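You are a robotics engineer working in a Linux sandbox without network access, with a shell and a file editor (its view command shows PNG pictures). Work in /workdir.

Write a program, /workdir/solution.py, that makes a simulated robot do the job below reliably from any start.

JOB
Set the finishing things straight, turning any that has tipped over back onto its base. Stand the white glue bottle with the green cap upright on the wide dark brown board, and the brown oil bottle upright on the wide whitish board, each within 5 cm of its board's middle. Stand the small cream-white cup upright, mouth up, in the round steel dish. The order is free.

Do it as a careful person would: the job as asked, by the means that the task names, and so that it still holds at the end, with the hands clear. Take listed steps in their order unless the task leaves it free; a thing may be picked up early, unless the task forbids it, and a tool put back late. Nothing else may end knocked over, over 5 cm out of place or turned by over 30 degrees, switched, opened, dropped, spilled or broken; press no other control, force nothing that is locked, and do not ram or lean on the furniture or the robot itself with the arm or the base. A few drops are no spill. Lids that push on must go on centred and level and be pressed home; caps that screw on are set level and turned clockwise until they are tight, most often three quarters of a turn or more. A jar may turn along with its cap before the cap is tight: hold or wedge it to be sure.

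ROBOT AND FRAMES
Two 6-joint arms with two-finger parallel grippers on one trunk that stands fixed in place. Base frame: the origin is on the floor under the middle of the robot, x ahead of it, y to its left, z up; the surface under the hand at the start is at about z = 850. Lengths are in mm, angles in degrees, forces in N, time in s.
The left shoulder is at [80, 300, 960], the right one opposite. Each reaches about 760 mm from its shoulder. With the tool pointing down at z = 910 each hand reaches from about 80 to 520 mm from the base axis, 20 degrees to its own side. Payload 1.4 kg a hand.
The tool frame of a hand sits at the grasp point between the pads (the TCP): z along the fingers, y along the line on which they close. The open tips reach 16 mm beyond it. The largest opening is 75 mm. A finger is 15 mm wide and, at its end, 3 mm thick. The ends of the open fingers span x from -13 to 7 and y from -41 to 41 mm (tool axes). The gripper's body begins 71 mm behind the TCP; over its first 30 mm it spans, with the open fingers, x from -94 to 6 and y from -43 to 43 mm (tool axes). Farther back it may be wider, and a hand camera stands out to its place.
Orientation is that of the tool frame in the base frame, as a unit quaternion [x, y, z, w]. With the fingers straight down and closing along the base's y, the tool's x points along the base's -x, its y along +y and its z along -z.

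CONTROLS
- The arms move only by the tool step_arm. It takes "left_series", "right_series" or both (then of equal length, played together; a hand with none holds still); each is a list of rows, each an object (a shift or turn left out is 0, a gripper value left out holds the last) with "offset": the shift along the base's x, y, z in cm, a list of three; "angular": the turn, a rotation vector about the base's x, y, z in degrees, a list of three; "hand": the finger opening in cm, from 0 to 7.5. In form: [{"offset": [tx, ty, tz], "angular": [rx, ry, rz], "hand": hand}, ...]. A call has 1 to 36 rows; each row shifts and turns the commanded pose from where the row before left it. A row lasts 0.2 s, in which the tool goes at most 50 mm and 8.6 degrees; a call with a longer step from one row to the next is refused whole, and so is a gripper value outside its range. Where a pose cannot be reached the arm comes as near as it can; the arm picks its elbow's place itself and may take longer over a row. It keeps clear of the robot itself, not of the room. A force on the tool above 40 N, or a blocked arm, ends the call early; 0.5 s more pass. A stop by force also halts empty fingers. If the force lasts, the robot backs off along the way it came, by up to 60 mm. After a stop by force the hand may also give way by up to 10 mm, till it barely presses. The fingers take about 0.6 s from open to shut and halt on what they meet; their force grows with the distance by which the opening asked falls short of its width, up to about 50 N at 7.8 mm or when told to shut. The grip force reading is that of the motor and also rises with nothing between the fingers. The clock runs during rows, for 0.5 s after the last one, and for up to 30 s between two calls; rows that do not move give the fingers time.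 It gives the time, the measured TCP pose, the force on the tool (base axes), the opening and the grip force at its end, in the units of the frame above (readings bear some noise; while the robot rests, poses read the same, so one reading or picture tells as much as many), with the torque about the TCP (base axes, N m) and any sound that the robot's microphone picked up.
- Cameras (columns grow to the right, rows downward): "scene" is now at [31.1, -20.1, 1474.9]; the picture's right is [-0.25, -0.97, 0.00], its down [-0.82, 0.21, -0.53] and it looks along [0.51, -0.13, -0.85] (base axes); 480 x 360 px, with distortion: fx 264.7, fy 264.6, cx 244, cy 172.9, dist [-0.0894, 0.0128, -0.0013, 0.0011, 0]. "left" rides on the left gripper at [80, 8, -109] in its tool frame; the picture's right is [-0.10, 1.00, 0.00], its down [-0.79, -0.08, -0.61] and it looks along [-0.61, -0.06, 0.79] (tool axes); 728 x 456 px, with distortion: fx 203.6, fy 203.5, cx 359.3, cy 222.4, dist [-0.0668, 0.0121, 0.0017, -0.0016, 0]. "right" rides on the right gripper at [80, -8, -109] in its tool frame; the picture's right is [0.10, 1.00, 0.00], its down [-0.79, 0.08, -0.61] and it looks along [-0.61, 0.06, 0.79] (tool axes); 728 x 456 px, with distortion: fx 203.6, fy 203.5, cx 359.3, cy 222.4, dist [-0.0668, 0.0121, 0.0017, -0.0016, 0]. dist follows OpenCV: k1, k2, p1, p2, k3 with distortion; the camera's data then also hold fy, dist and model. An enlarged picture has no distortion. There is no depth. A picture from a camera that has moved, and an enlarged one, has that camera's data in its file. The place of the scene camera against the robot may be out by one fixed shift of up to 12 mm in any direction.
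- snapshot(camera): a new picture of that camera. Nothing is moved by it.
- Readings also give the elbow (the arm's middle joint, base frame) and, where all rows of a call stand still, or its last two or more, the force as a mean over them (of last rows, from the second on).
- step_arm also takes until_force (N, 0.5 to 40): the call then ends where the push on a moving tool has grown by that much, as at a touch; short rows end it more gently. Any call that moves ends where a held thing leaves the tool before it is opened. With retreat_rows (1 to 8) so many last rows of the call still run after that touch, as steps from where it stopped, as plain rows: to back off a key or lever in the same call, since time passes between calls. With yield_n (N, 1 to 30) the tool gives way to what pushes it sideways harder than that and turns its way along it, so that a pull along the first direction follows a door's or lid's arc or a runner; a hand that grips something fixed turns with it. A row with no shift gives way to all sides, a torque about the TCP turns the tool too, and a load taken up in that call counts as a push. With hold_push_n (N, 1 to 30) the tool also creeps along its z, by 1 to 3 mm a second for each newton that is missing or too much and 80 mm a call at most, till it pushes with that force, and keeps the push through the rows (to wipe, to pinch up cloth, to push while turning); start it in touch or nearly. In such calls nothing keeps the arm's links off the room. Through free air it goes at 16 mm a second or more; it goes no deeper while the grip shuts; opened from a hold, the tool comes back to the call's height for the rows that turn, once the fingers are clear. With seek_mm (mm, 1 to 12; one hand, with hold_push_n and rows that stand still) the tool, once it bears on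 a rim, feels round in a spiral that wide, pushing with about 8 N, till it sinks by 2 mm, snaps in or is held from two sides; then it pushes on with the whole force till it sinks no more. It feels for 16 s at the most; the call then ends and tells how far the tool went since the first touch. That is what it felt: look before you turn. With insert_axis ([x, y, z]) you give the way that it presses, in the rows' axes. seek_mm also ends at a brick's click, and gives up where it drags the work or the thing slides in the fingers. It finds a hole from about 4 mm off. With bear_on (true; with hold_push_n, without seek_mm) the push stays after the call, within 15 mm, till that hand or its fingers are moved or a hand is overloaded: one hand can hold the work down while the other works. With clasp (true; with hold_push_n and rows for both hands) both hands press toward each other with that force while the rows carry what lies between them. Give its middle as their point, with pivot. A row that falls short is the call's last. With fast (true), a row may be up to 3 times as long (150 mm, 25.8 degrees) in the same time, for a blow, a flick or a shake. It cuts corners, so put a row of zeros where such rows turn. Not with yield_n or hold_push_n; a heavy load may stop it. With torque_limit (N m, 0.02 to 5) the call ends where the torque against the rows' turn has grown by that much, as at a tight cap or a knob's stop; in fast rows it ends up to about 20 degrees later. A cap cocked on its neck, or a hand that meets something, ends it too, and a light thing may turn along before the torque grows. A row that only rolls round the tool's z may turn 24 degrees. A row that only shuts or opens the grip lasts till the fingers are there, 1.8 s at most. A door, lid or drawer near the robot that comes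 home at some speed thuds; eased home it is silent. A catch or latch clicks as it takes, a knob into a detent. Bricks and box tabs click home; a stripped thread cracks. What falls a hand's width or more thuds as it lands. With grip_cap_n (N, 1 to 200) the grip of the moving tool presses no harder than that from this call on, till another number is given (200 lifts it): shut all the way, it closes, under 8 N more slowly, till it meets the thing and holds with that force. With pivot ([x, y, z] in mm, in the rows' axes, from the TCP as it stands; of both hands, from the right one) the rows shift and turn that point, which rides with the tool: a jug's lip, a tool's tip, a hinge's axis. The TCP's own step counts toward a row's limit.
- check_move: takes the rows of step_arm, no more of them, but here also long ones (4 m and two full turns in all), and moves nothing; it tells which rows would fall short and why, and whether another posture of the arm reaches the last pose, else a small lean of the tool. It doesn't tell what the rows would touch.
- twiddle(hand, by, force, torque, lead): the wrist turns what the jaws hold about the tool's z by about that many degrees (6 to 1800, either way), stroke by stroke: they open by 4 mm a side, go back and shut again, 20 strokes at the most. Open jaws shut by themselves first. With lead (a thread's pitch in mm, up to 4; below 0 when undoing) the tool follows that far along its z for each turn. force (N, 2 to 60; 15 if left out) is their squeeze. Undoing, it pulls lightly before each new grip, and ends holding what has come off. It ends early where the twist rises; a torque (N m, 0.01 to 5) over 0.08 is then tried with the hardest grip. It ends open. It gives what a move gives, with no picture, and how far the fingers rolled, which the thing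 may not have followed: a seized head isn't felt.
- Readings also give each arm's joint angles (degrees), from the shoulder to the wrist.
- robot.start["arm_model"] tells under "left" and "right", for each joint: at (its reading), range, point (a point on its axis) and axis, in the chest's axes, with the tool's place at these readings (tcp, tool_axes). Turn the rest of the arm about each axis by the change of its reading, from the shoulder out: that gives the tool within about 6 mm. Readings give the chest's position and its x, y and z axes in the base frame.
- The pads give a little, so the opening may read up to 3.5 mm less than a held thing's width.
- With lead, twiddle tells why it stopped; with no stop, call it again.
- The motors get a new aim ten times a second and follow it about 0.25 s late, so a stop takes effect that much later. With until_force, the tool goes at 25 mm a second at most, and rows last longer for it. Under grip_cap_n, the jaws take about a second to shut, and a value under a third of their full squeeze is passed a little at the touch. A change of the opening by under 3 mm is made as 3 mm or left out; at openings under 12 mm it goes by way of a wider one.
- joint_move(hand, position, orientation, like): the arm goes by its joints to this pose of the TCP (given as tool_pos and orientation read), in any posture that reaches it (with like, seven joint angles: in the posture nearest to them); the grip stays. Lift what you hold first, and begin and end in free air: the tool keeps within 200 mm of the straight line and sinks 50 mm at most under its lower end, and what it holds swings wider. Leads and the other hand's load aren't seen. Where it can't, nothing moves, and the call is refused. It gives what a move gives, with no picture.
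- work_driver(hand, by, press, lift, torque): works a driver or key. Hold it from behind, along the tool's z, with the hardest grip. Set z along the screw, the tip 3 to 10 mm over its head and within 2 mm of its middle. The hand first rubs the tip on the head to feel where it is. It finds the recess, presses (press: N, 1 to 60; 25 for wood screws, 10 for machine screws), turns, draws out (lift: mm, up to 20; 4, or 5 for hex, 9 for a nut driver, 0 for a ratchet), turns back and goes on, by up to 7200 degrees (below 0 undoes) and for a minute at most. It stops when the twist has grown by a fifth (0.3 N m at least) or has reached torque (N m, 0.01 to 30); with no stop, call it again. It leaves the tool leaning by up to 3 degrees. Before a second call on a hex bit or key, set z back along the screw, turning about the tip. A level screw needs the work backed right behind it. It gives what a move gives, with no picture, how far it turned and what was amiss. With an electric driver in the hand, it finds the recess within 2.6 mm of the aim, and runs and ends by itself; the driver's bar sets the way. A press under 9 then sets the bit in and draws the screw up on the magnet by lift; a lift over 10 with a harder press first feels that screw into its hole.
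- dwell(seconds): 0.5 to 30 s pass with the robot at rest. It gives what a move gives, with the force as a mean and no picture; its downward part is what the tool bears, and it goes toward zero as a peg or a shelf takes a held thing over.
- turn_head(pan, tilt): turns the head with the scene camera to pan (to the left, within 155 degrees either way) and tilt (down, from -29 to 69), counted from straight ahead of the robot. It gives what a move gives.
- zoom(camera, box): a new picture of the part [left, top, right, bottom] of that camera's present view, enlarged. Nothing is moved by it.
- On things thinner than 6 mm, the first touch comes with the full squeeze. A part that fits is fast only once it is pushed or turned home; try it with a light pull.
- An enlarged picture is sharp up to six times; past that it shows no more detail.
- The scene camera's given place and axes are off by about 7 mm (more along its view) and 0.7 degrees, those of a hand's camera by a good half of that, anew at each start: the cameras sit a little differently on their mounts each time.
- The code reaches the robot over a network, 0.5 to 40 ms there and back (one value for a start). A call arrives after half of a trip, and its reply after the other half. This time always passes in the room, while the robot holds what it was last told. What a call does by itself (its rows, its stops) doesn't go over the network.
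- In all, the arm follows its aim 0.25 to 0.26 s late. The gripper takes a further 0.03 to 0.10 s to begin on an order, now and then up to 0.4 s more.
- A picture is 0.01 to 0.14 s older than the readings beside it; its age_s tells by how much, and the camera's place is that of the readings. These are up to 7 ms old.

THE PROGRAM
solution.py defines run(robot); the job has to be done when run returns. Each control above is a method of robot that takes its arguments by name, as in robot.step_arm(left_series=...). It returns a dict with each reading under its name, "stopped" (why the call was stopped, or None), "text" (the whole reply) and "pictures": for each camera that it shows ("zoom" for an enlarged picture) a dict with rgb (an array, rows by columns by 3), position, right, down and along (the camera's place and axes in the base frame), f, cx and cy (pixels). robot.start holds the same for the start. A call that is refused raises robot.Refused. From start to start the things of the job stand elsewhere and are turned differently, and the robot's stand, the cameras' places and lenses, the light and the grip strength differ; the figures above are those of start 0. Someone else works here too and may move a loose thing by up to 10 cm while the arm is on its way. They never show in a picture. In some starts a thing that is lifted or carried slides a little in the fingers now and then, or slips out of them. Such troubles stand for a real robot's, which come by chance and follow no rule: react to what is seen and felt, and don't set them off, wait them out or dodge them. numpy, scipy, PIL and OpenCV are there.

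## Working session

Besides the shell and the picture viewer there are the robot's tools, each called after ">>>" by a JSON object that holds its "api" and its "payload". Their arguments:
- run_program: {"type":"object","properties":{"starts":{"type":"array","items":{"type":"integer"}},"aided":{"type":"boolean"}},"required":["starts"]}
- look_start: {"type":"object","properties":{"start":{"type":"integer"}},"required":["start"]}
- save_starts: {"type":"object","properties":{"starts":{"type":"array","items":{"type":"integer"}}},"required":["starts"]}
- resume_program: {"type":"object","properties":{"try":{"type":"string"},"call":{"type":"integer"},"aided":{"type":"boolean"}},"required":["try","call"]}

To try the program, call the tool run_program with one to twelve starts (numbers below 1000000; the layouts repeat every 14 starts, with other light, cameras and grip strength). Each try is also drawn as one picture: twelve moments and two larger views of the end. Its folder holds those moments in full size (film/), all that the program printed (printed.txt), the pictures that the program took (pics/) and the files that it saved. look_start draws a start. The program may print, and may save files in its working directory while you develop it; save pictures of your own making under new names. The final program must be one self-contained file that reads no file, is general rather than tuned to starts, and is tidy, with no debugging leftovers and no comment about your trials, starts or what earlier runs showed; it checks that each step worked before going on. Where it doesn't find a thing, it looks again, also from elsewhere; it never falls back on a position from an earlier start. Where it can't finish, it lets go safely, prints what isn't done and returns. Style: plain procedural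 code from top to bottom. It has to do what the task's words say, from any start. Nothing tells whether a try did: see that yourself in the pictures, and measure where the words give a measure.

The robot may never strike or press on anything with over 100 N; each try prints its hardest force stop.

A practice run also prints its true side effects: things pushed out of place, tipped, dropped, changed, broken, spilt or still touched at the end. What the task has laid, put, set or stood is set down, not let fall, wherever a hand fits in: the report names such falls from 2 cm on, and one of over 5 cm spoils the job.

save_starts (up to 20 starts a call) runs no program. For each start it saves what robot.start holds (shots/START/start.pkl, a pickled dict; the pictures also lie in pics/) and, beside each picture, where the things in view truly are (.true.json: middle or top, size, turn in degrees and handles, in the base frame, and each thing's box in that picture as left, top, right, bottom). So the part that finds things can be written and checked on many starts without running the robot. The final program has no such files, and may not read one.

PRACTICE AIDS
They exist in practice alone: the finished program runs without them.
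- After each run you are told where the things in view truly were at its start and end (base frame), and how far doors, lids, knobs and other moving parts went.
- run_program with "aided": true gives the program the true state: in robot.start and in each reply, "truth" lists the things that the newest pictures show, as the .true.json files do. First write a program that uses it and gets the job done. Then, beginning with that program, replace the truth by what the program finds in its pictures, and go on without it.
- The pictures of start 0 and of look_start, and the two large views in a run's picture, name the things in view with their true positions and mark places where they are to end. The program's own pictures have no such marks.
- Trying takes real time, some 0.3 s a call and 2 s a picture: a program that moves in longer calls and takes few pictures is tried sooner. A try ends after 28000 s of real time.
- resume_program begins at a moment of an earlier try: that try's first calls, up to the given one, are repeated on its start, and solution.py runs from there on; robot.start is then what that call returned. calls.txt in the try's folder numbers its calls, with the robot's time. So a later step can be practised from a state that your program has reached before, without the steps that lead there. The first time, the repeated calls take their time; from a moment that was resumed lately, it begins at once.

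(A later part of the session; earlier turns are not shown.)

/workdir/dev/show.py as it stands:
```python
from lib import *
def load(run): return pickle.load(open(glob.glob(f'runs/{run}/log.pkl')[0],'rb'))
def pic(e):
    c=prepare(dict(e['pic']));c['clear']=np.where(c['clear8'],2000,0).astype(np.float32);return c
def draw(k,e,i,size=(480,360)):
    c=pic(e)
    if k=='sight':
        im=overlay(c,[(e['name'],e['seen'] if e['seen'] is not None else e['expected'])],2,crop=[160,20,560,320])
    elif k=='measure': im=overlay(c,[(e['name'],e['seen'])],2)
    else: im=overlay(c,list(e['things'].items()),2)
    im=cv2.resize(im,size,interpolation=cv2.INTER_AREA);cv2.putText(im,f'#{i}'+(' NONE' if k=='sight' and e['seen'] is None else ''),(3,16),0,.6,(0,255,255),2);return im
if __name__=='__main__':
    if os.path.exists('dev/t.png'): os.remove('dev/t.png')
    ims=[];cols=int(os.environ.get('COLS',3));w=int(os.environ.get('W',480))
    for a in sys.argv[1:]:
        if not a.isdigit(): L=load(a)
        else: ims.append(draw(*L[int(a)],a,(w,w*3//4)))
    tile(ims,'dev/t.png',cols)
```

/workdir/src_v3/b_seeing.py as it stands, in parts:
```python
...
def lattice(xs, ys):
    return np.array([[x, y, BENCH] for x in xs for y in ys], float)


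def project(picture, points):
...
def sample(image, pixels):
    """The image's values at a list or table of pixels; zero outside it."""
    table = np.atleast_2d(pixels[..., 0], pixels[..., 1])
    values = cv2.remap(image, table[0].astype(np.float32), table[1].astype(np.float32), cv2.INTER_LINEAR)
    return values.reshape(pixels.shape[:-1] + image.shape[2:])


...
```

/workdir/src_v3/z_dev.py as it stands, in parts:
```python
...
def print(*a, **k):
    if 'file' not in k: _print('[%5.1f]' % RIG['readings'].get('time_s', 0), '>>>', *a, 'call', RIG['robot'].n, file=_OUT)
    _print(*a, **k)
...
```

```bash
cd /workdir; for s in 58 61; do echo == $s; grep -E ">>>|!!|PLAN|placing|~~ truth (steel|tape|stamp)" runs/010_start$s/dev.txt | cut -c1-170; done
```

```text
== 58
[ 59.8] PLAN oil bottle left [  5.   0. 100.] lean 18 q [-16.  25. 113. -25.   1.   2.]   0.6s call 31
[ 92.7]   placing (array([700.2, 219.6, 870. ]), array([-7., 46., 72., -6.,  2.,  2.])) 0.0s
[ 99.5]   placing (array([700.2, 219.6, 870. ]), array([-7., 46., 72., -5.,  2.,  2.])) 0.0s
[132.0] PLAN glue bottle right [ 5.  0. 96.] lean -0 q [-1. 42. 72. 68. -0. 88.]   4.4s call 79
[171.2]   placing (array([744.4,  -6.5, 872. ]), array([ 24.,  71.,  42., -20.,   1.,  -3.])) 0.0s
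[189.5]   placing None 0.0s
[189.5]   placing (array([ 383.1, -279.3,  880. ]), array([-11.,  38.,  78.,  66.,  -0.,  36.])) 0.1s
[205.4]   placing (array([ 383.1, -279.3,  880. ]), array([-12.,  40.,  76.,  69.,  -2.,  36.])) 0.0s
[239.9] PLAN glue bottle right [ 5.  0. 96.] lean -0 q [-11.  40.  76.  67.  -0.  36.]   4.9s call 140
[269.4]   !! call 156 stopped in row 7 (right hand): the held thing left the tool; the commanded pose is now the measured one | right joints allow a turn about the tool's
[271.8] >>> Trouble: the right arm was stopped: stopped in row 7 (right hand): the held thing left the tool; the commanded pose is now the measured one call 156
[287.2] PLAN glue bottle right [ 5.  0. 96.] lean -0 q [-9. 41. 73. 68.  0. 39.]   4.7s call 164
[317.1]   !! call 181 stopped in row 7 (right hand): the held thing left the tool; the commanded pose is now the measured one | right joints allow a turn about the tool's
[319.3] >>> Trouble: the right arm was stopped: stopped in row 7 (right hand): the held thing left the tool; the commanded pose is now the measured one call 181
[333.8] PLAN cup right [  0.  -40.5  34. ] lean 44 q [ 30.  27. 116. -29. -25. -39.]   0.2s call 189
[371.2]   placing (array([ 642., -259.,  864.]), array([ 0., 42., 76., 19.,  3., 16.])) 0.0s
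[384.1]   placing (array([ 636.6, -262.2,  864. ]), array([-0., 41., 77., 20.,  2., 16.])) 0.0s
[420.5] PLAN glue bottle right [ 5.  0. 96.] lean -0 q [-9. 42. 72. 68. -0. 38.]   4.8s call 243
[456.2]   placing None 0.0s
[456.2]   placing (array([ 378. , -254.3,  880. ]), array([-8., 36., 82., 65., -0., 39.])) 0.1s
[461.3]   placing (array([ 378. , -254.3,  880. ]), array([-8., 36., 82., 65., -0., 39.])) 0.0s
[495.3] PLAN glue bottle right [ 5.  0. 96.] lean -0 q [-8. 37. 80. 66. -0. 39.]   5.7s call 291
[528.2]   placing None 0.0s
[528.2]   placing (array([ 390.6, -254.3,  880. ]), array([-7., 39., 78., 66., -0., 40.])) 0.1s
[562.9] PLAN glue bottle right [ 5.  0. 96.] lean -0 q [-7. 40. 75. 67. -0. 39.]   4.8s call 333
[596.2]   placing None 0.0s
[596.2]   placing (array([ 351. , -360.7,  880. ]), array([  8.,  30.,  91.,  61.,   0., -45.])) 0.1s
[608.0]   placing (array([ 351. , -360.7,  880. ]), array([  9.,  32.,  89.,  64.,   2., -45.])) 0.0s
[643.7] PLAN glue bottle right [ 5.  0. 96.] lean -0 q [  7.  31.  90.  61.  -0. -46.]   6.6s call 380
[678.0]   placing (array([744.4,  -6.5, 872. ]), array([ 24.,  71.,  42., -21.,   1.,  -3.])) 0.0s
[692.5]   placing None 0.0s
[692.5]   placing (array([ 462.7, -345. ,  850. ]), array([-13.,   3., 152., -52., -20.,  -6.])) 0.1s
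[705.0]   placing (array([ 462.7, -345. ,  850. ]), array([-13.,   3., 152., -53., -20.,  -6.])) 0.0s
[739.0] PLAN glue bottle right [ 5.  0. 96.] lean 12 q [ -5.   3. 149. -47.   2.  -3.] spare [ 377.6 -435.7  880. ] 3.9s call 430
[772.7]   placing (array([ 377.6, -435.7,  880. ]), array([  2.,  39.,  81.,  66.,  14., -50.])) 0.0s
[785.1]   placing (array([ 377.6, -435.7,  880. ]), array([  2.,  39.,  81.,  66.,  14., -50.])) 0.0s
[820.4] PLAN glue bottle right [ 5.  0. 96.] lean -0 q [ -3.  36.  81.  65.  -0. -57.]   4.9s call 477
[858.5]   placing (array([744.4,  -6.5, 872. ]), array([ 24.,  70.,  42., -20.,   1.,  -3.])) 0.0s
[873.2]   placing None 0.0s
[873.2]   placing (array([ 361.1, -385.7,  880. ]), array([  4.,  32.,  88.,  63.,   0., -49.])) 0.1s
[888.7]   placing (array([ 361.1, -385.7,  880. ]), array([  5.,  34.,  86.,  65.,   2., -48.])) 0.0s
[925.5] >>> Not done: the glue bottle does not stand on the dark board. call 534
== 61
[ 59.9] PLAN oil bottle left [  5.   0. 100.] lean 18 q [-19.  10. 131. -34.  -4.  -2.]   0.8s call 31
[ 90.8]   !! call 51 stopped in row 8 (left hand): the held thing left the tool; the commanded pose is now the measured one | left joints allow a turn about the tool's z 
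[ 93.5] >>> Trouble: the left arm was stopped: stopped in row 8 (left hand): the held thing left the tool; the commanded pose is now the measured one call 51
[114.5] PLAN oil bottle left [  5.   0. 100.] lean 18 q [-19.  12. 128. -34.  -1.  -1.]   0.8s call 64
[149.1]   placing (array([557.1, 366.4, 870. ]), array([  7.,  12., 124., -30.,  -1.,  -1.])) 0.0s
[157.9]   placing (array([557.1, 366.4, 870. ]), array([  7.,  12., 123., -29.,  -1.,  -1.])) 0.0s
[191.5] PLAN glue bottle right [ 5.  0. 86.] lean 18 q [ -2.  11. 124.  46. -19. 102.]   7.3s call 115
[229.6]   placing (array([654.3,  11.9, 872. ]), array([ 22.,  53.,  60.,  -2., -23.,  -2.])) 0.1s
[229.6]   !! call 136 stopped in row 6 (right hand): the held thing left the tool; the commanded pose is now the measured one | right joints allow a turn about the tool's
[236.5] >>> Trouble: the right arm was stopped: stopped in row 6 (right hand): the held thing left the tool; the commanded pose is now the measured one call 136
[251.0] PLAN glue bottle right [ 5.  0. 86.] lean 12 q [ -4.  21. 108.  46. -13.  95.]   10.9s call 144
[283.1]       ~~ truth steel dish [517.0, -256.0, 871.0] -> [521.0, -255.0, 874.0] tilt 4 call 159
[323.4]       ~~ truth steel dish [522.0, -256.0, 876.0] -> [471.0, -268.0, 885.0] tilt 22 call 163
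[325.7]       ~~ truth steel dish [471.0, -268.0, 885.0] -> [490.0, -272.0, 901.0] tilt 19 call 164
[327.7]       ~~ truth steel dish [490.0, -272.0, 901.0] -> [499.0, -270.0, 912.0] tilt 17 call 165
[329.2]   placing (array([654.3,  11.9, 872. ]), array([ 22.,  51.,  70., -15., -24.,  -1.])) 0.2s
[329.2]       ~~ truth steel dish [499.0, -270.0, 912.0] -> [539.0, -131.0, 1034.0] tilt 13 call 167
[337.4]       ~~ truth steel dish [539.0, -131.0, 1034.0] -> [584.0, 7.0, 1051.0] tilt 45 call 168
[341.4]       ~~ truth steel dish [584.0, 7.0, 1051.0] -> [601.0, 106.0, 991.0] tilt 72 call 169
[345.3]       ~~ truth steel dish [601.0, 106.0, 991.0] -> [613.0, 105.0, 997.0] tilt 74 call 170
[346.9]   placing (array([654.3,  11.9, 872. ]), array([ 22.,  51.,  69., -14., -24.,   0.])) 0.1s
[349.4]       ~~ truth steel dish [613.0, 105.0, 997.0] -> [614.0, 104.0, 993.0] tilt 74 call 174
[351.7]       ~~ truth steel dish [614.0, 104.0, 990.0] -> [614.0, 102.0, 982.0] tilt 73 call 176
[352.8]       ~~ truth steel dish [614.0, 102.0, 982.0] -> [614.0, 102.0, 977.0] tilt 74 call 177
[353.9]       ~~ truth steel dish [614.0, 102.0, 977.0] -> [613.0, 102.0, 969.0] tilt 73 call 178
[356.2]       ~~ truth steel dish [614.0, 102.0, 967.0] -> [614.0, 102.0, 963.0] tilt 74 call 180
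[357.4]       ~~ truth steel dish [614.0, 102.0, 963.0] -> [613.0, 102.0, 957.0] tilt 74 call 181
[365.8]       ~~ truth steel dish [614.0, 102.0, 955.0] -> [646.0, 116.0, 893.0] tilt 0 call 187
[365.8]       ~~ truth tape roll [517.0, 40.0, 874.0] -> [513.0, 39.0, 874.0] tilt 0 call 187
[391.9] PLAN cup left [ 0.  40.5 34. ] lean 44 q [-37.   9. 138. -36.  -3.  28.]   0.2s call 205
[434.3]   placing None 0.0s
[434.3]   placing (array([374.6,  30. , 850. ]), array([-33.,  10., 125.,   1.,   4., -10.])) 0.1s
[443.5]   placing (array([374.6,  30. , 850. ]), array([-32.,  11., 122.,   6.,   6., -10.])) 0.0s
[478.8] PLAN cup left [ 0.  40.5 34. ] lean 44 q [-33.   8. 129.  -5.   2. -14.]   0.2s call 257
[512.0]   placing (array([675.8, 118.7, 864. ]), array([-16.,  54.,  53.,  28., -15., -30.])) 0.0s
[523.3]   placing (array([645.6, 115.1, 864. ]), array([-17.,  47.,  66.,  23., -15., -31.])) 0.0s
[535.8]   placing None 0.0s
[535.8]   placing (array([339.7,  30. , 850. ]), array([-36.,   3., 134.,  -3.,   2., -13.])) 0.1s
[549.6]   placing (array([339.7,  30. , 850. ]), array([-36.,   4., 130.,   4.,   2., -13.])) 0.0s
[585.2] PLAN cup left [ 0.  40.5 34. ] lean 44 q [-35.   3. 134.  -6.   3. -12.]   0.2s call 321
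[614.8]   placing None 0.0s
[614.8]   placing (array([355.,  30., 850.]), array([-34.,   5., 131.,  -2.,   3., -11.])) 0.1s
[649.7] PLAN cup left [ 0.  40.5 34. ] lean 44 q [-34.   6. 131.  -4.   3. -12.]   0.2s call 363
[682.1]   placing None 0.0s
[682.1]   placing (array([355.,  30., 850.]), array([-35.,   6., 132.,  -4.,   3., -11.])) 0.1s
[717.6] PLAN cup left [ 0.  40.5 34. ] lean 44 q [-35.   5. 132.  -5.   1. -14.]   0.2s call 407
[750.6]   placing None 0.0s
[750.6]   placing (array([355.,  30., 850.]), array([-34.,   6., 131.,  -3.,   4., -12.])) 0.1s
[787.4] PLAN cup left [ 0.  40.5 34. ] lean 44 q [-35.   5. 133.  -5.   1. -14.]   0.2s call 452
[817.8]   placing (array([677.2, 120.4, 864. ]), array([-15.,  54.,  54.,  27., -15., -30.])) 0.0s
[829.3]   placing (array([644.8, 112.4, 864. ]), array([-11.,  51.,  60.,  23.,   9.,  -6.])) 0.0s
[846.9]   placing (array([664.3,  97.5, 864. ]), array([-15.,  53.,  55.,  24.,  -4., -19.])) 0.0s
[861.1]   placing (array([643.5, 111.3, 864. ]), array([-17.,  48.,  63.,  28., -14., -33.])) 0.0s
[876.9]   placing (array([643.7, 112.9, 864. ]), array([-16.,  47.,  63.,  28., -14., -33.])) 0.0s
[905.0] >>> Both bottles and the cup stand upright on their places. call 519
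```

View /workdir/runs/010_start61/film.png

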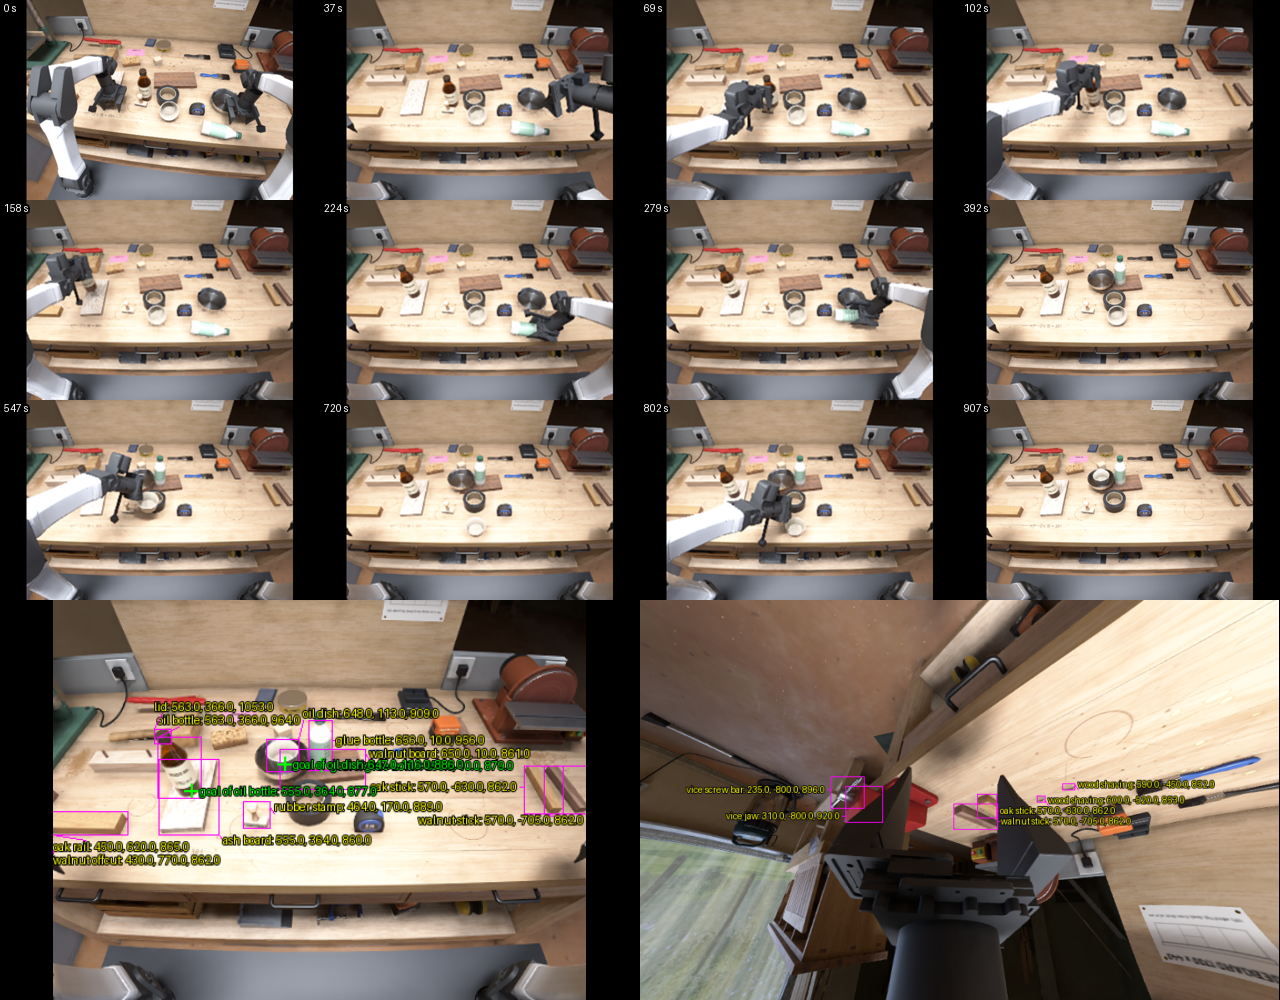

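```bash
cd /workdir; awk '/^\[229.6\]/,/^\[329.2\]/' runs/010_start61/dev.txt | cut -c1-200; grep -E "measure.*steel" runs/010_start61/dev.txt | head -3; echo; awk '/^\[ 8[0-9]/,/^\[19[0-9]/' runs/010_start60/dev.txt | cut -c1-200 | head -60
```

```text
[229.6]   reach 1 calls -> [ 0.2 -1.3 -3.4] [-0.8 -0.1 -0. ] F [-0.5 -0.7 -4.5] lag [-0.  -1.2 -0.9  0.1 -2.1  0.3]
[229.6]   sight #31 glue bottle sc 0.29 d [-0.3 -0.4  0.6] rot [ 0.   1.3 -0.1] world [ 341.9 -208.7  931.6] tilt 91.4 err [-3.1  2.3  1.6] ttilt 89 open 57.6 g 53
[229.6]   placing (array([654.3,  11.9, 872. ]), array([ 22.,  53.,  60.,  -2., -23.,  -2.])) 0.1s
[229.6]   path to [ 658.    15.4 1013.4] margin 28 top 1018 3.6s
[229.6]       ~~ truth glue bottle [345.0, -211.0, 930.0] -> [418.0, -237.0, 880.0] tilt 90 call 136
[229.6]   !! call 136 stopped in row 6 (right hand): the held thing left the tool; the commanded pose is now the measured one | right joints allow a turn about the tool's z of: [20.0, -220.0] heard: t
[236.5] >>> Trouble: the right arm was stopped: stopped in row 6 (right hand): the held thing left the tool; the commanded pose is now the measured one call 136
[239.3]   fingers 75 74.9 g 0.1 moved [ 0.1 -0.1 -0.1]
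[242.8]   search glue bottle 1.29 next 0.84 [ 422.7 -239.1  880. ] tilt 90 1.3s
[242.8]   measure #32 glue bottle sc 1.17 (0.58+0.59) [ 420.9 -239.2  880.1] tilt 90 err [ 2.9 -2.2  0.1] ttilt 90
[242.8] look #33 missing [] 1.6s
[242.8]   path to [ 240. -500. 1010.] margin 28 top 1010 1.0s
[249.9]     leg err [-1.   1.4  4.7]
[251.0] look #34 missing [] 0.2s
[251.0] PLAN glue bottle right [ 5.  0. 86.] lean 12 q [ -4.  21. 108.  46. -13.  95.]   10.9s call 144
[263.2]   fingers 75 74.9 g 0.0 moved [-0.2  0.  -0. ]
[263.2]   path to [ 412.4 -252.3  938.2] margin 16 top 1014 1.1s
[269.3]     leg err [-0.9  0.7  1.8]
[269.3] look #35 missing [] 0.2s
[269.3]   sight #36 glue bottle sc 0.64 d [ 4.  -5.9 -0.4] rot [-0.1  1.8  0.6] world [ 415.2 -235.   880.6] tilt 91.8 err [-2.8  2.   0.6] ttilt 90 open 74.9 g 0
[273.1]   reach 1 calls -> [ 2.1 -1.2 -1.5] [-0.8  0.5  0.3] F [ 1.6 -0.6  0.6] lag [ 0.1 -0.6  0.7 -0.6  0.   0.6]
[273.1]   sight #37 glue bottle sc 0.64 d [-0.6 -0.3 -0.5] rot [-0.  -0.1  0.1] world [ 414.8 -235.7  880.9] tilt 91.7 err [-3.2  1.3  0.9] ttilt 90 open 74.9 g 0
[276.5]   reach 2 calls -> [-0.7 -0.  -1.1] [ 0.3  0.1 -0.3] F [-0.5 -1.   1. ] lag [ 0.3  0.5  0.1 -0.2 -0.2  0.1]
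[276.5]   sight #38 glue bottle sc 0.62 d [-0.  -0.5 -0.3] rot [ 0.  -0.4 -0. ] world [ 414.3 -235.8  881.1] tilt 91.3 err [-3.7  1.2  1.1] ttilt 90 open 74.9 g 0
[279.7]   reach 2 calls -> [2.1 1.3 1.4] [ 0.2 -0.6  0.2] F [-1.8 -0.6  1. ] lag [0.2 0.5 0.4 0.4 0.6 0.3]
[283.1]   reach 3 calls -> [1.8 0.1 0.2] [ 0.1 -0.4  0.1] F [1.1 0.6 1.5] lag [0.2 0.5 0.5 1.9 1.  0.4]
[283.1]       ~~ truth glue bottle [418.0, -237.0, 880.0] -> [424.0, -238.0, 886.0] tilt 90 call 159
[283.1]       ~~ truth steel dish [517.0, -256.0, 871.0] -> [521.0, -255.0, 874.0] tilt 4 call 159
[319.4]   fingers 0 64.6 g 45.3 moved [ 6.5 -1.   6.4]
[320.6]       ~~ truth glue bottle [424.0, -238.0, 886.0] -> [425.0, -240.0, 889.0] tilt 89 call 161
[323.4]   reach 3 calls -> [ 0.8 -1.4 -1.5] [-0.5  0.1 -0.2] F [ 4.9 -0.7 -0.7] lag [ 0.1 -0.5  0.5  4.2 -0.4  0.6]
[323.4]       ~~ truth glue bottle [426.0, -240.0, 891.0] -> [382.0, -252.0, 921.0] tilt 89 call 163
[323.4]       ~~ truth steel dish [522.0, -256.0, 876.0] -> [471.0, -268.0, 885.0] tilt 22 call 163
[325.7]       ~~ truth glue bottle [382.0, -252.0, 921.0] -> [398.0, -256.0, 932.0] tilt 89 call 164
[325.7]       ~~ truth steel dish [471.0, -268.0, 885.0] -> [490.0, -272.0, 901.0] tilt 19 call 164
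[327.7]       ~~ truth glue bottle [398.0, -256.0, 932.0] -> [406.0, -255.0, 938.0] tilt 89 call 165
[327.7]       ~~ truth steel dish [490.0, -272.0, 901.0] -> [499.0, -270.0, 912.0] tilt 17 call 165
[329.2]   reach 3 calls -> [-1.8 -1.6 -0.4] [-0.2  0.7 -0.1] F [ 2.2 -0.1 -5.9] lag [ 0.1 -2.4 -1.5 -2.9 -2.9 -0.2]
[ 16.3]   measure #4 steel dish sc 1.25 (0.75+0.38) [ 520.2 -254.9  871.1] tilt 0 err [3.2 1.1 0.1] ttilt 0
[390.1]   measure #45 steel dish sc 0.80 (0.48+0.25) [673.4 122.8 871. ] tilt 0 err [ 27.4   6.8 -22. ] ttilt 0
[489.6]   measure #57 steel dish sc 0.70 (0.46+0.14) [675.7 118.6 871. ] tilt 0 err [ 29.7   2.6 -22. ] ttilt 0

[ 80.9]   reach 3 calls -> [ 1.7 -0.4  1.2] [-0.1 -0.2 -0. ] F [-1.6  0.7  0.3] lag [ 0.   0.3 -0.2  0.  -0.1 -0.4]
[ 83.1]   reach 2 calls -> [ 0.9 -0.1  0.2] [0.1 0.  0.3] F [2.5 0.2 0.1] lag [ 0.1 -0.1  0.5 -0.2  0.3 -0.2]
[ 86.0]   fingers 0 60.2 g 59.5 moved [-0.   0.4 -0.1]
[ 90.7]   !! call 53 stopped in row 3 (left hand): the arm was blocked; the commanded pose is now the measured one | left joints allow a turn about the tool's z of: [110.0, -120.0] stops so far: 1 sto
[ 92.3] >>> Trouble: the left arm was stopped: stopped in row 3 (left hand): the arm was blocked; the commanded pose is now the measured one call 53
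[ 93.6]       ~~ truth oil bottle [509.0, 154.0, 945.0] -> [506.0, 155.0, 945.0] tilt 3 call 55
[ 93.6]       ~~ truth stamp [462.0, 171.0, 889.0] -> [458.0, 172.0, 889.0] tilt 0 call 55
[ 96.0]   !! call 57 stopped in row 4 (left hand): the arm was blocked; the commanded pose is now the measured one | left joints allow a turn about the tool's z of: [110.0, -120.0] stops so far: 2 sto
[ 97.8] >>> Trouble: the left arm was stopped: stopped in row 4 (left hand): the arm was blocked; the commanded pose is now the measured one call 57
[ 99.1]       ~~ truth oil bottle [505.0, 155.0, 945.0] -> [502.0, 156.0, 946.0] tilt 5 call 59
[ 99.1]       ~~ truth stamp [457.0, 172.0, 889.0] -> [453.0, 173.0, 889.0] tilt 0 call 59
[102.5]       ~~ truth oil bottle [502.0, 155.0, 946.0] -> [504.0, 154.0, 951.0] tilt 4 call 62
[103.6]   reach 5 calls -> [-0.4 -0.5 -0.2] [ 0.1  0.1 -0.2] F [ 1.3  0.  -3.7] lag [ 0.2 -1.4 -0.5 -3.1  0.3  0. ]
[103.6]       ~~ truth oil bottle [504.0, 154.0, 951.0] -> [522.0, 142.0, 997.0] tilt 3 call 63
[105.9]   reach 1 calls -> [ 2.   1.7 -0.6] [-0.1 -0.5 -0.4] F [ 0.2 -0.2 -6.3] lag [-0.4 -1.6 -0.9 -2.  -0.6 -0.4]
[105.9]   sight #15 oil bottle sc 0.53 d [-0.8 -2.9 -0.5] rot [-0.2 -1.2  0.7] world [ 521.5  148.  1009.3] tilt 1.6 err [-0.5  6.  12.3] ttilt 3 open 60.2 g 60
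[105.9]   placing (array([642.8, 314.9, 870. ]), array([  0.,  23., 106., -29.,   1.,   1.])) 0.0s
[105.9]   path to [ 649.   318.1 1024.1] margin 7 top 1046 0.8s
[105.9]       ~~ truth oil bottle [522.0, 142.0, 997.0] -> [594.0, 201.0, 1037.0] tilt 2 call 65
[109.7]     leg err [-3.2 -3.1  7.9]
[109.7]       ~~ truth oil bottle [594.0, 201.0, 1037.0] -> [606.0, 250.0, 1015.0] tilt 4 call 66
[111.4]       ~~ truth oil bottle [606.0, 250.0, 1015.0] -> [639.0, 306.0, 1007.0] tilt 2 call 67
[113.2]   reach 0 calls -> [-1.7  1.1 -3.1] [-0.2  0.6  0.5] F [-5.5 -1.  -2.6] lag [ 0.3 -0.3 -1.3 -2.7  0.3 -0.1]
[113.2]   sight #16 oil bottle sc 0.57 d [ 0.1 -0.1 -0.2] rot [ 0.   0.1 -0.1] world [ 640.9  315.8 1017.7] tilt 0.7 err [ 1.9  9.8 10.7] ttilt 2 open 60.2 g 60
[113.2]   search stamp 0.81 next 0.27 [451.8 184.5 889. ] tilt 0 0.8s
[113.2]   measure #17 stamp sc 0.92 (0.60+0.19) [451.4 183.7 889. ] tilt 0 err [ 0.4  9.7 -0. ] ttilt 0
[113.2] look #18 missing [] 1.1s
[113.2]   placing (array([642.8, 314.9, 870. ]), array([  0.,  23., 106., -29.,   1.,   1.])) 0.0s
[113.2]       ~~ truth oil bottle [639.0, 306.0, 1007.0] -> [644.0, 306.0, 1008.0] tilt 1 call 71
[116.2]       ~~ truth oil bottle [644.0, 306.0, 1008.0] -> [635.0, 306.0, 987.0] tilt 4 call 72
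[116.2]   !! call 72 stopped in row 3 (left hand): the arm was blocked; the commanded pose is now the measured one | left joints allow a turn about the tool's z of: [110.0, -120.0] stops so far: 3 sto
[117.8] >>> Trouble: the left arm was stopped: stopped in row 3 (left hand): the arm was blocked; the commanded pose is now the measured one call 72
[117.8]       ~~ truth oil bottle [635.0, 306.0, 987.0] -> [634.0, 306.0, 978.0] tilt 5 call 73
[118.9]       ~~ truth oil bottle [634.0, 306.0, 978.0] -> [635.0, 306.0, 973.0] tilt 4 call 74
[120.0]       ~~ truth oil bottle [635.0, 306.0, 973.0] -> [634.0, 306.0, 966.0] tilt 5 call 75
[121.1]       ~~ truth oil bottle [634.0, 306.0, 966.0] -> [638.0, 306.0, 965.0] tilt 3 call 76
[128.0]   lowered to [ 3.5 -1.1 57.9] [-0.1 -1.9 -0.1] 9.6/-1 5.5/-0 7.2/-0 0.6/0 0.4/0 0.0/2 0.5/-1 relax [ 0.5 -0.6  1.3]
[128.0]       ~~ truth oil bottle [638.0, 306.0, 965.0] -> [634.0, 307.0, 964.0] tilt 0 call 81
[129.8]   fingers 75 74.9 g 0.1 moved [4.1 0.7 7. ]
[133.6]   search oil bottle 0.41 next 0.35 [635.8 319.1 965.7] tilt 0 1.2s
[133.6] look #19 missing ['oil bottle'] 1.4s
[133.6]   path to [ 240.  500. 1010.] margin 28 top 1010 0.3s
[140.7]     leg err [-0.7 -8.7  8.1]
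[142.4]   search oil bottle 1.08 next 0.51 [634.1 319.4 965.7] tilt 0 1.2s
[142.4]   measure #20 oil bottle sc 1.20 (0.70+0.41) [631.6 318.1 965.9] tilt 0 err [-2.4 11.1  1.9] ttilt 0
[142.4] look #21 missing [] 1.4s
[142.4] PLAN glue bottle right [ 5.  0. 86.] lean 12 q [ -4.  29.  96.  56. -12.  85.]   7.7s call 88
[152.7]   fingers 75 74.9 g 0.0 moved [0. 0. 0.]
[152.7]   path to [ 441.6 -261.5  938.5] margin 16 top 1010 1.1s
[158.4]     leg err [-0.1 -0.8  4.6]
[158.4] look #22 missing [] 0.2s
[158.4]   sight #23 glue bottle sc 0.73 d [-0.  -3.3  0.2] rot [ 0. -0. -0.] world [ 438.8 -247.3  879.8] tilt 90.3 err [-2.2  5.7  0.8] ttilt 90 open 74.9 g 0
[162.1]   reach 1 calls -> [ 0.2  0.8 -1.1] [ 0.2  0.1 -0. ] F [ 1.  -0.6  1.4] lag [ 0.2  0.5 -0.  -0.1  0.4  0.1]
[162.1]   sight #24 glue bottle sc 0.72 d [-0.   0.2  0. ] rot [-0.  -0.2  0.1] world [ 439.  -247.3  879.7] tilt 90.1 err [-2.   5.7  0.7] ttilt 90 open 74.9 g 0
[164.2]   reach 1 calls -> [-0.1 -1.1  1.5] [ 0.1 -0.3  0.2] F [ 0.1 -0.8  1.4] lag [ 0.4  0.8 -0.1 -0.   0.6  0.5]
[164.2]   sight #25 glue bottle sc 0.68 d [-0.  -0.1 -0.4] rot [-0.  -0.2  0.1] world [ 438.9 -247.4  880.1] tilt 89.9 err [-2.1  5.6  1.1] ttilt 90 open 74.9 g 0
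[166.4]   reach 1 calls -> [ 1.   0.5 -0.3] [-0.1  0.3 -0.1] F [ 1.4 -1.7  1.4] lag [ 0.2  0.4  0.5 -0.5  0.4  0.3]
[166.4]   reach 0 calls -> [ 1.   0.5 -0.3] [-0.1  0.3 -0.1] F [ 1.4 -1.7  1.4] lag [ 0.2  0.4  0.5 -0.5  0.4  0.3]
[169.1]   fingers 0 57.3 g 59.5 moved [-0.4 -0.2 -1.1]
[170.2]       ~~ truth glue bottle [439.0, -253.0, 879.0] -> [439.0, -255.0, 882.0] tilt 89 call 100
```

```bash
cd /workdir; export OMP_NUM_THREADS=1 OPENBLAS_NUM_THREADS=1; cat > dev/e1.py <<'EOF'
from show import *
for run in sorted(glob.glob('runs/010_*')+glob.glob('runs/009_*')):
    L=load(run[5:]);e=next(x for k,x in L if k=='look');view=pic(e)
    xs=np.arange(500,150,-4)
    tones=sample(view["tones"],project(view,lattice(xs,range(-400,401,20))))[:,0].reshape(len(xs),-1)
    b=np.median(tones,1);d=b-b[:10].mean()
    i=np.argmax(d<-0.2)
    print(run[5:],xs[i],'oil est-514: %.0f'%(e['things']['oil bottle'][0][0]-514),'| rel %.0f'%(xs[i]-e['things']['oil bottle'][0][0]+514),' '.join('%.2f'%v for v in d[max(i-4,0):i+6]),'min before %.2f'%d[:max(i-2,1)].min())
EOF
python dev/e1.py
```

```text
009_start36 356 oil est-514: 56 | rel 300 0.10 0.10 0.11 0.04 -0.32 -0.59 -0.59 -0.59 -0.61 -0.74 min before -0.03
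009_start37 400 oil est-514: 105 | rel 295 0.03 0.04 0.04 -0.11 -0.43 -0.52 -0.50 -0.50 -0.49 -0.52 min before -0.04
009_start38 296 oil est-514: -4 | rel 300 0.09 0.09 0.10 0.08 -0.33 -0.69 -0.68 -0.68 -0.78 -1.06 min before -0.07
009_start40 292 oil est-514: -2 | rel 294 0.11 0.12 0.10 -0.14 -0.27 -0.31 -0.33 -0.36 -0.39 -0.48 min before -0.04
009_start44 352 oil est-514: 55 | rel 297 0.10 0.10 0.09 0.00 -0.40 -0.57 -0.58 -0.59 -0.63 -0.88 min before -0.02
009_start45 352 oil est-514: 56 | rel 296 0.11 0.11 0.10 -0.12 -0.32 -0.34 -0.34 -0.36 -0.40 -0.56 min before -0.04
009_start48 416 oil est-514: 115 | rel 301 0.02 0.03 0.03 0.01 -0.28 -0.67 -0.66 -0.64 -0.63 -0.63 min before -0.05
009_start49 356 oil est-514: 54 | rel 302 0.10 0.11 0.10 0.10 -0.24 -0.59 -0.57 -0.58 -0.60 -0.68 min before -0.02
010_start50 356 oil est-514: 56 | rel 300 0.10 0.10 0.11 0.04 -0.46 -0.63 -0.63 -0.63 -0.65 -0.91 min before -0.03
010_start51 416 oil est-514: 118 | rel 298 0.01 0.02 0.02 -0.13 -0.47 -0.49 -0.49 -0.48 -0.47 -0.52 min before -0.02
010_start52 304 oil est-514: 7 | rel 297 0.12 0.12 0.12 0.07 -0.35 -0.45 -0.45 -0.47 -0.55 -0.60 min before -0.04
010_start54 300 oil est-514: -0 | rel 300 0.07 0.07 0.09 0.05 -0.34 -0.56 -0.59 -0.61 -0.66 -0.82 min before -0.05
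010_start56 292 oil est-514: 2 | rel 290 0.16 0.16 0.04 -0.18 -0.22 -0.23 -0.27 -0.36 -0.31 -0.34 min before -0.04
010_start57 340 oil est-514: 45 | rel 295 0.11 0.12 0.12 -0.13 -0.49 -0.48 -0.49 -0.50 -0.56 -0.70 min before -0.02
010_start58 356 oil est-514: 56 | rel 300 0.10 0.10 0.11 0.08 -0.32 -0.59 -0.61 -0.61 -0.63 -0.77 min before -0.02
010_start59 344 oil est-514: 44 | rel 300 0.10 0.11 0.11 0.10 -0.22 -0.59 -0.60 -0.58 -0.59 -0.70 min before -0.03
010_start60 300 oil est-514: -1 | rel 301 0.10 0.10 0.11 0.09 -0.22 -0.62 -0.66 -0.65 -0.73 -0.89 min before -0.08
010_start61 300 oil est-514: 1 | rel 299 0.15 0.16 0.16 -0.06 -0.59 -0.59 -0.60 -0.66 -0.91 -1.07 min before -0.05
010_start62 400 oil est-514: 102 | rel 298 0.01 0.02 0.03 -0.03 -0.27 -0.43 -0.43 -0.41 -0.40 -0.40 min before -0.02
010_start63 352 oil est-514: 56 | rel 296 0.11 0.11 0.11 0.03 -0.27 -0.59 -0.61 -0.60 -0.62 -0.76 min before -0.03
```

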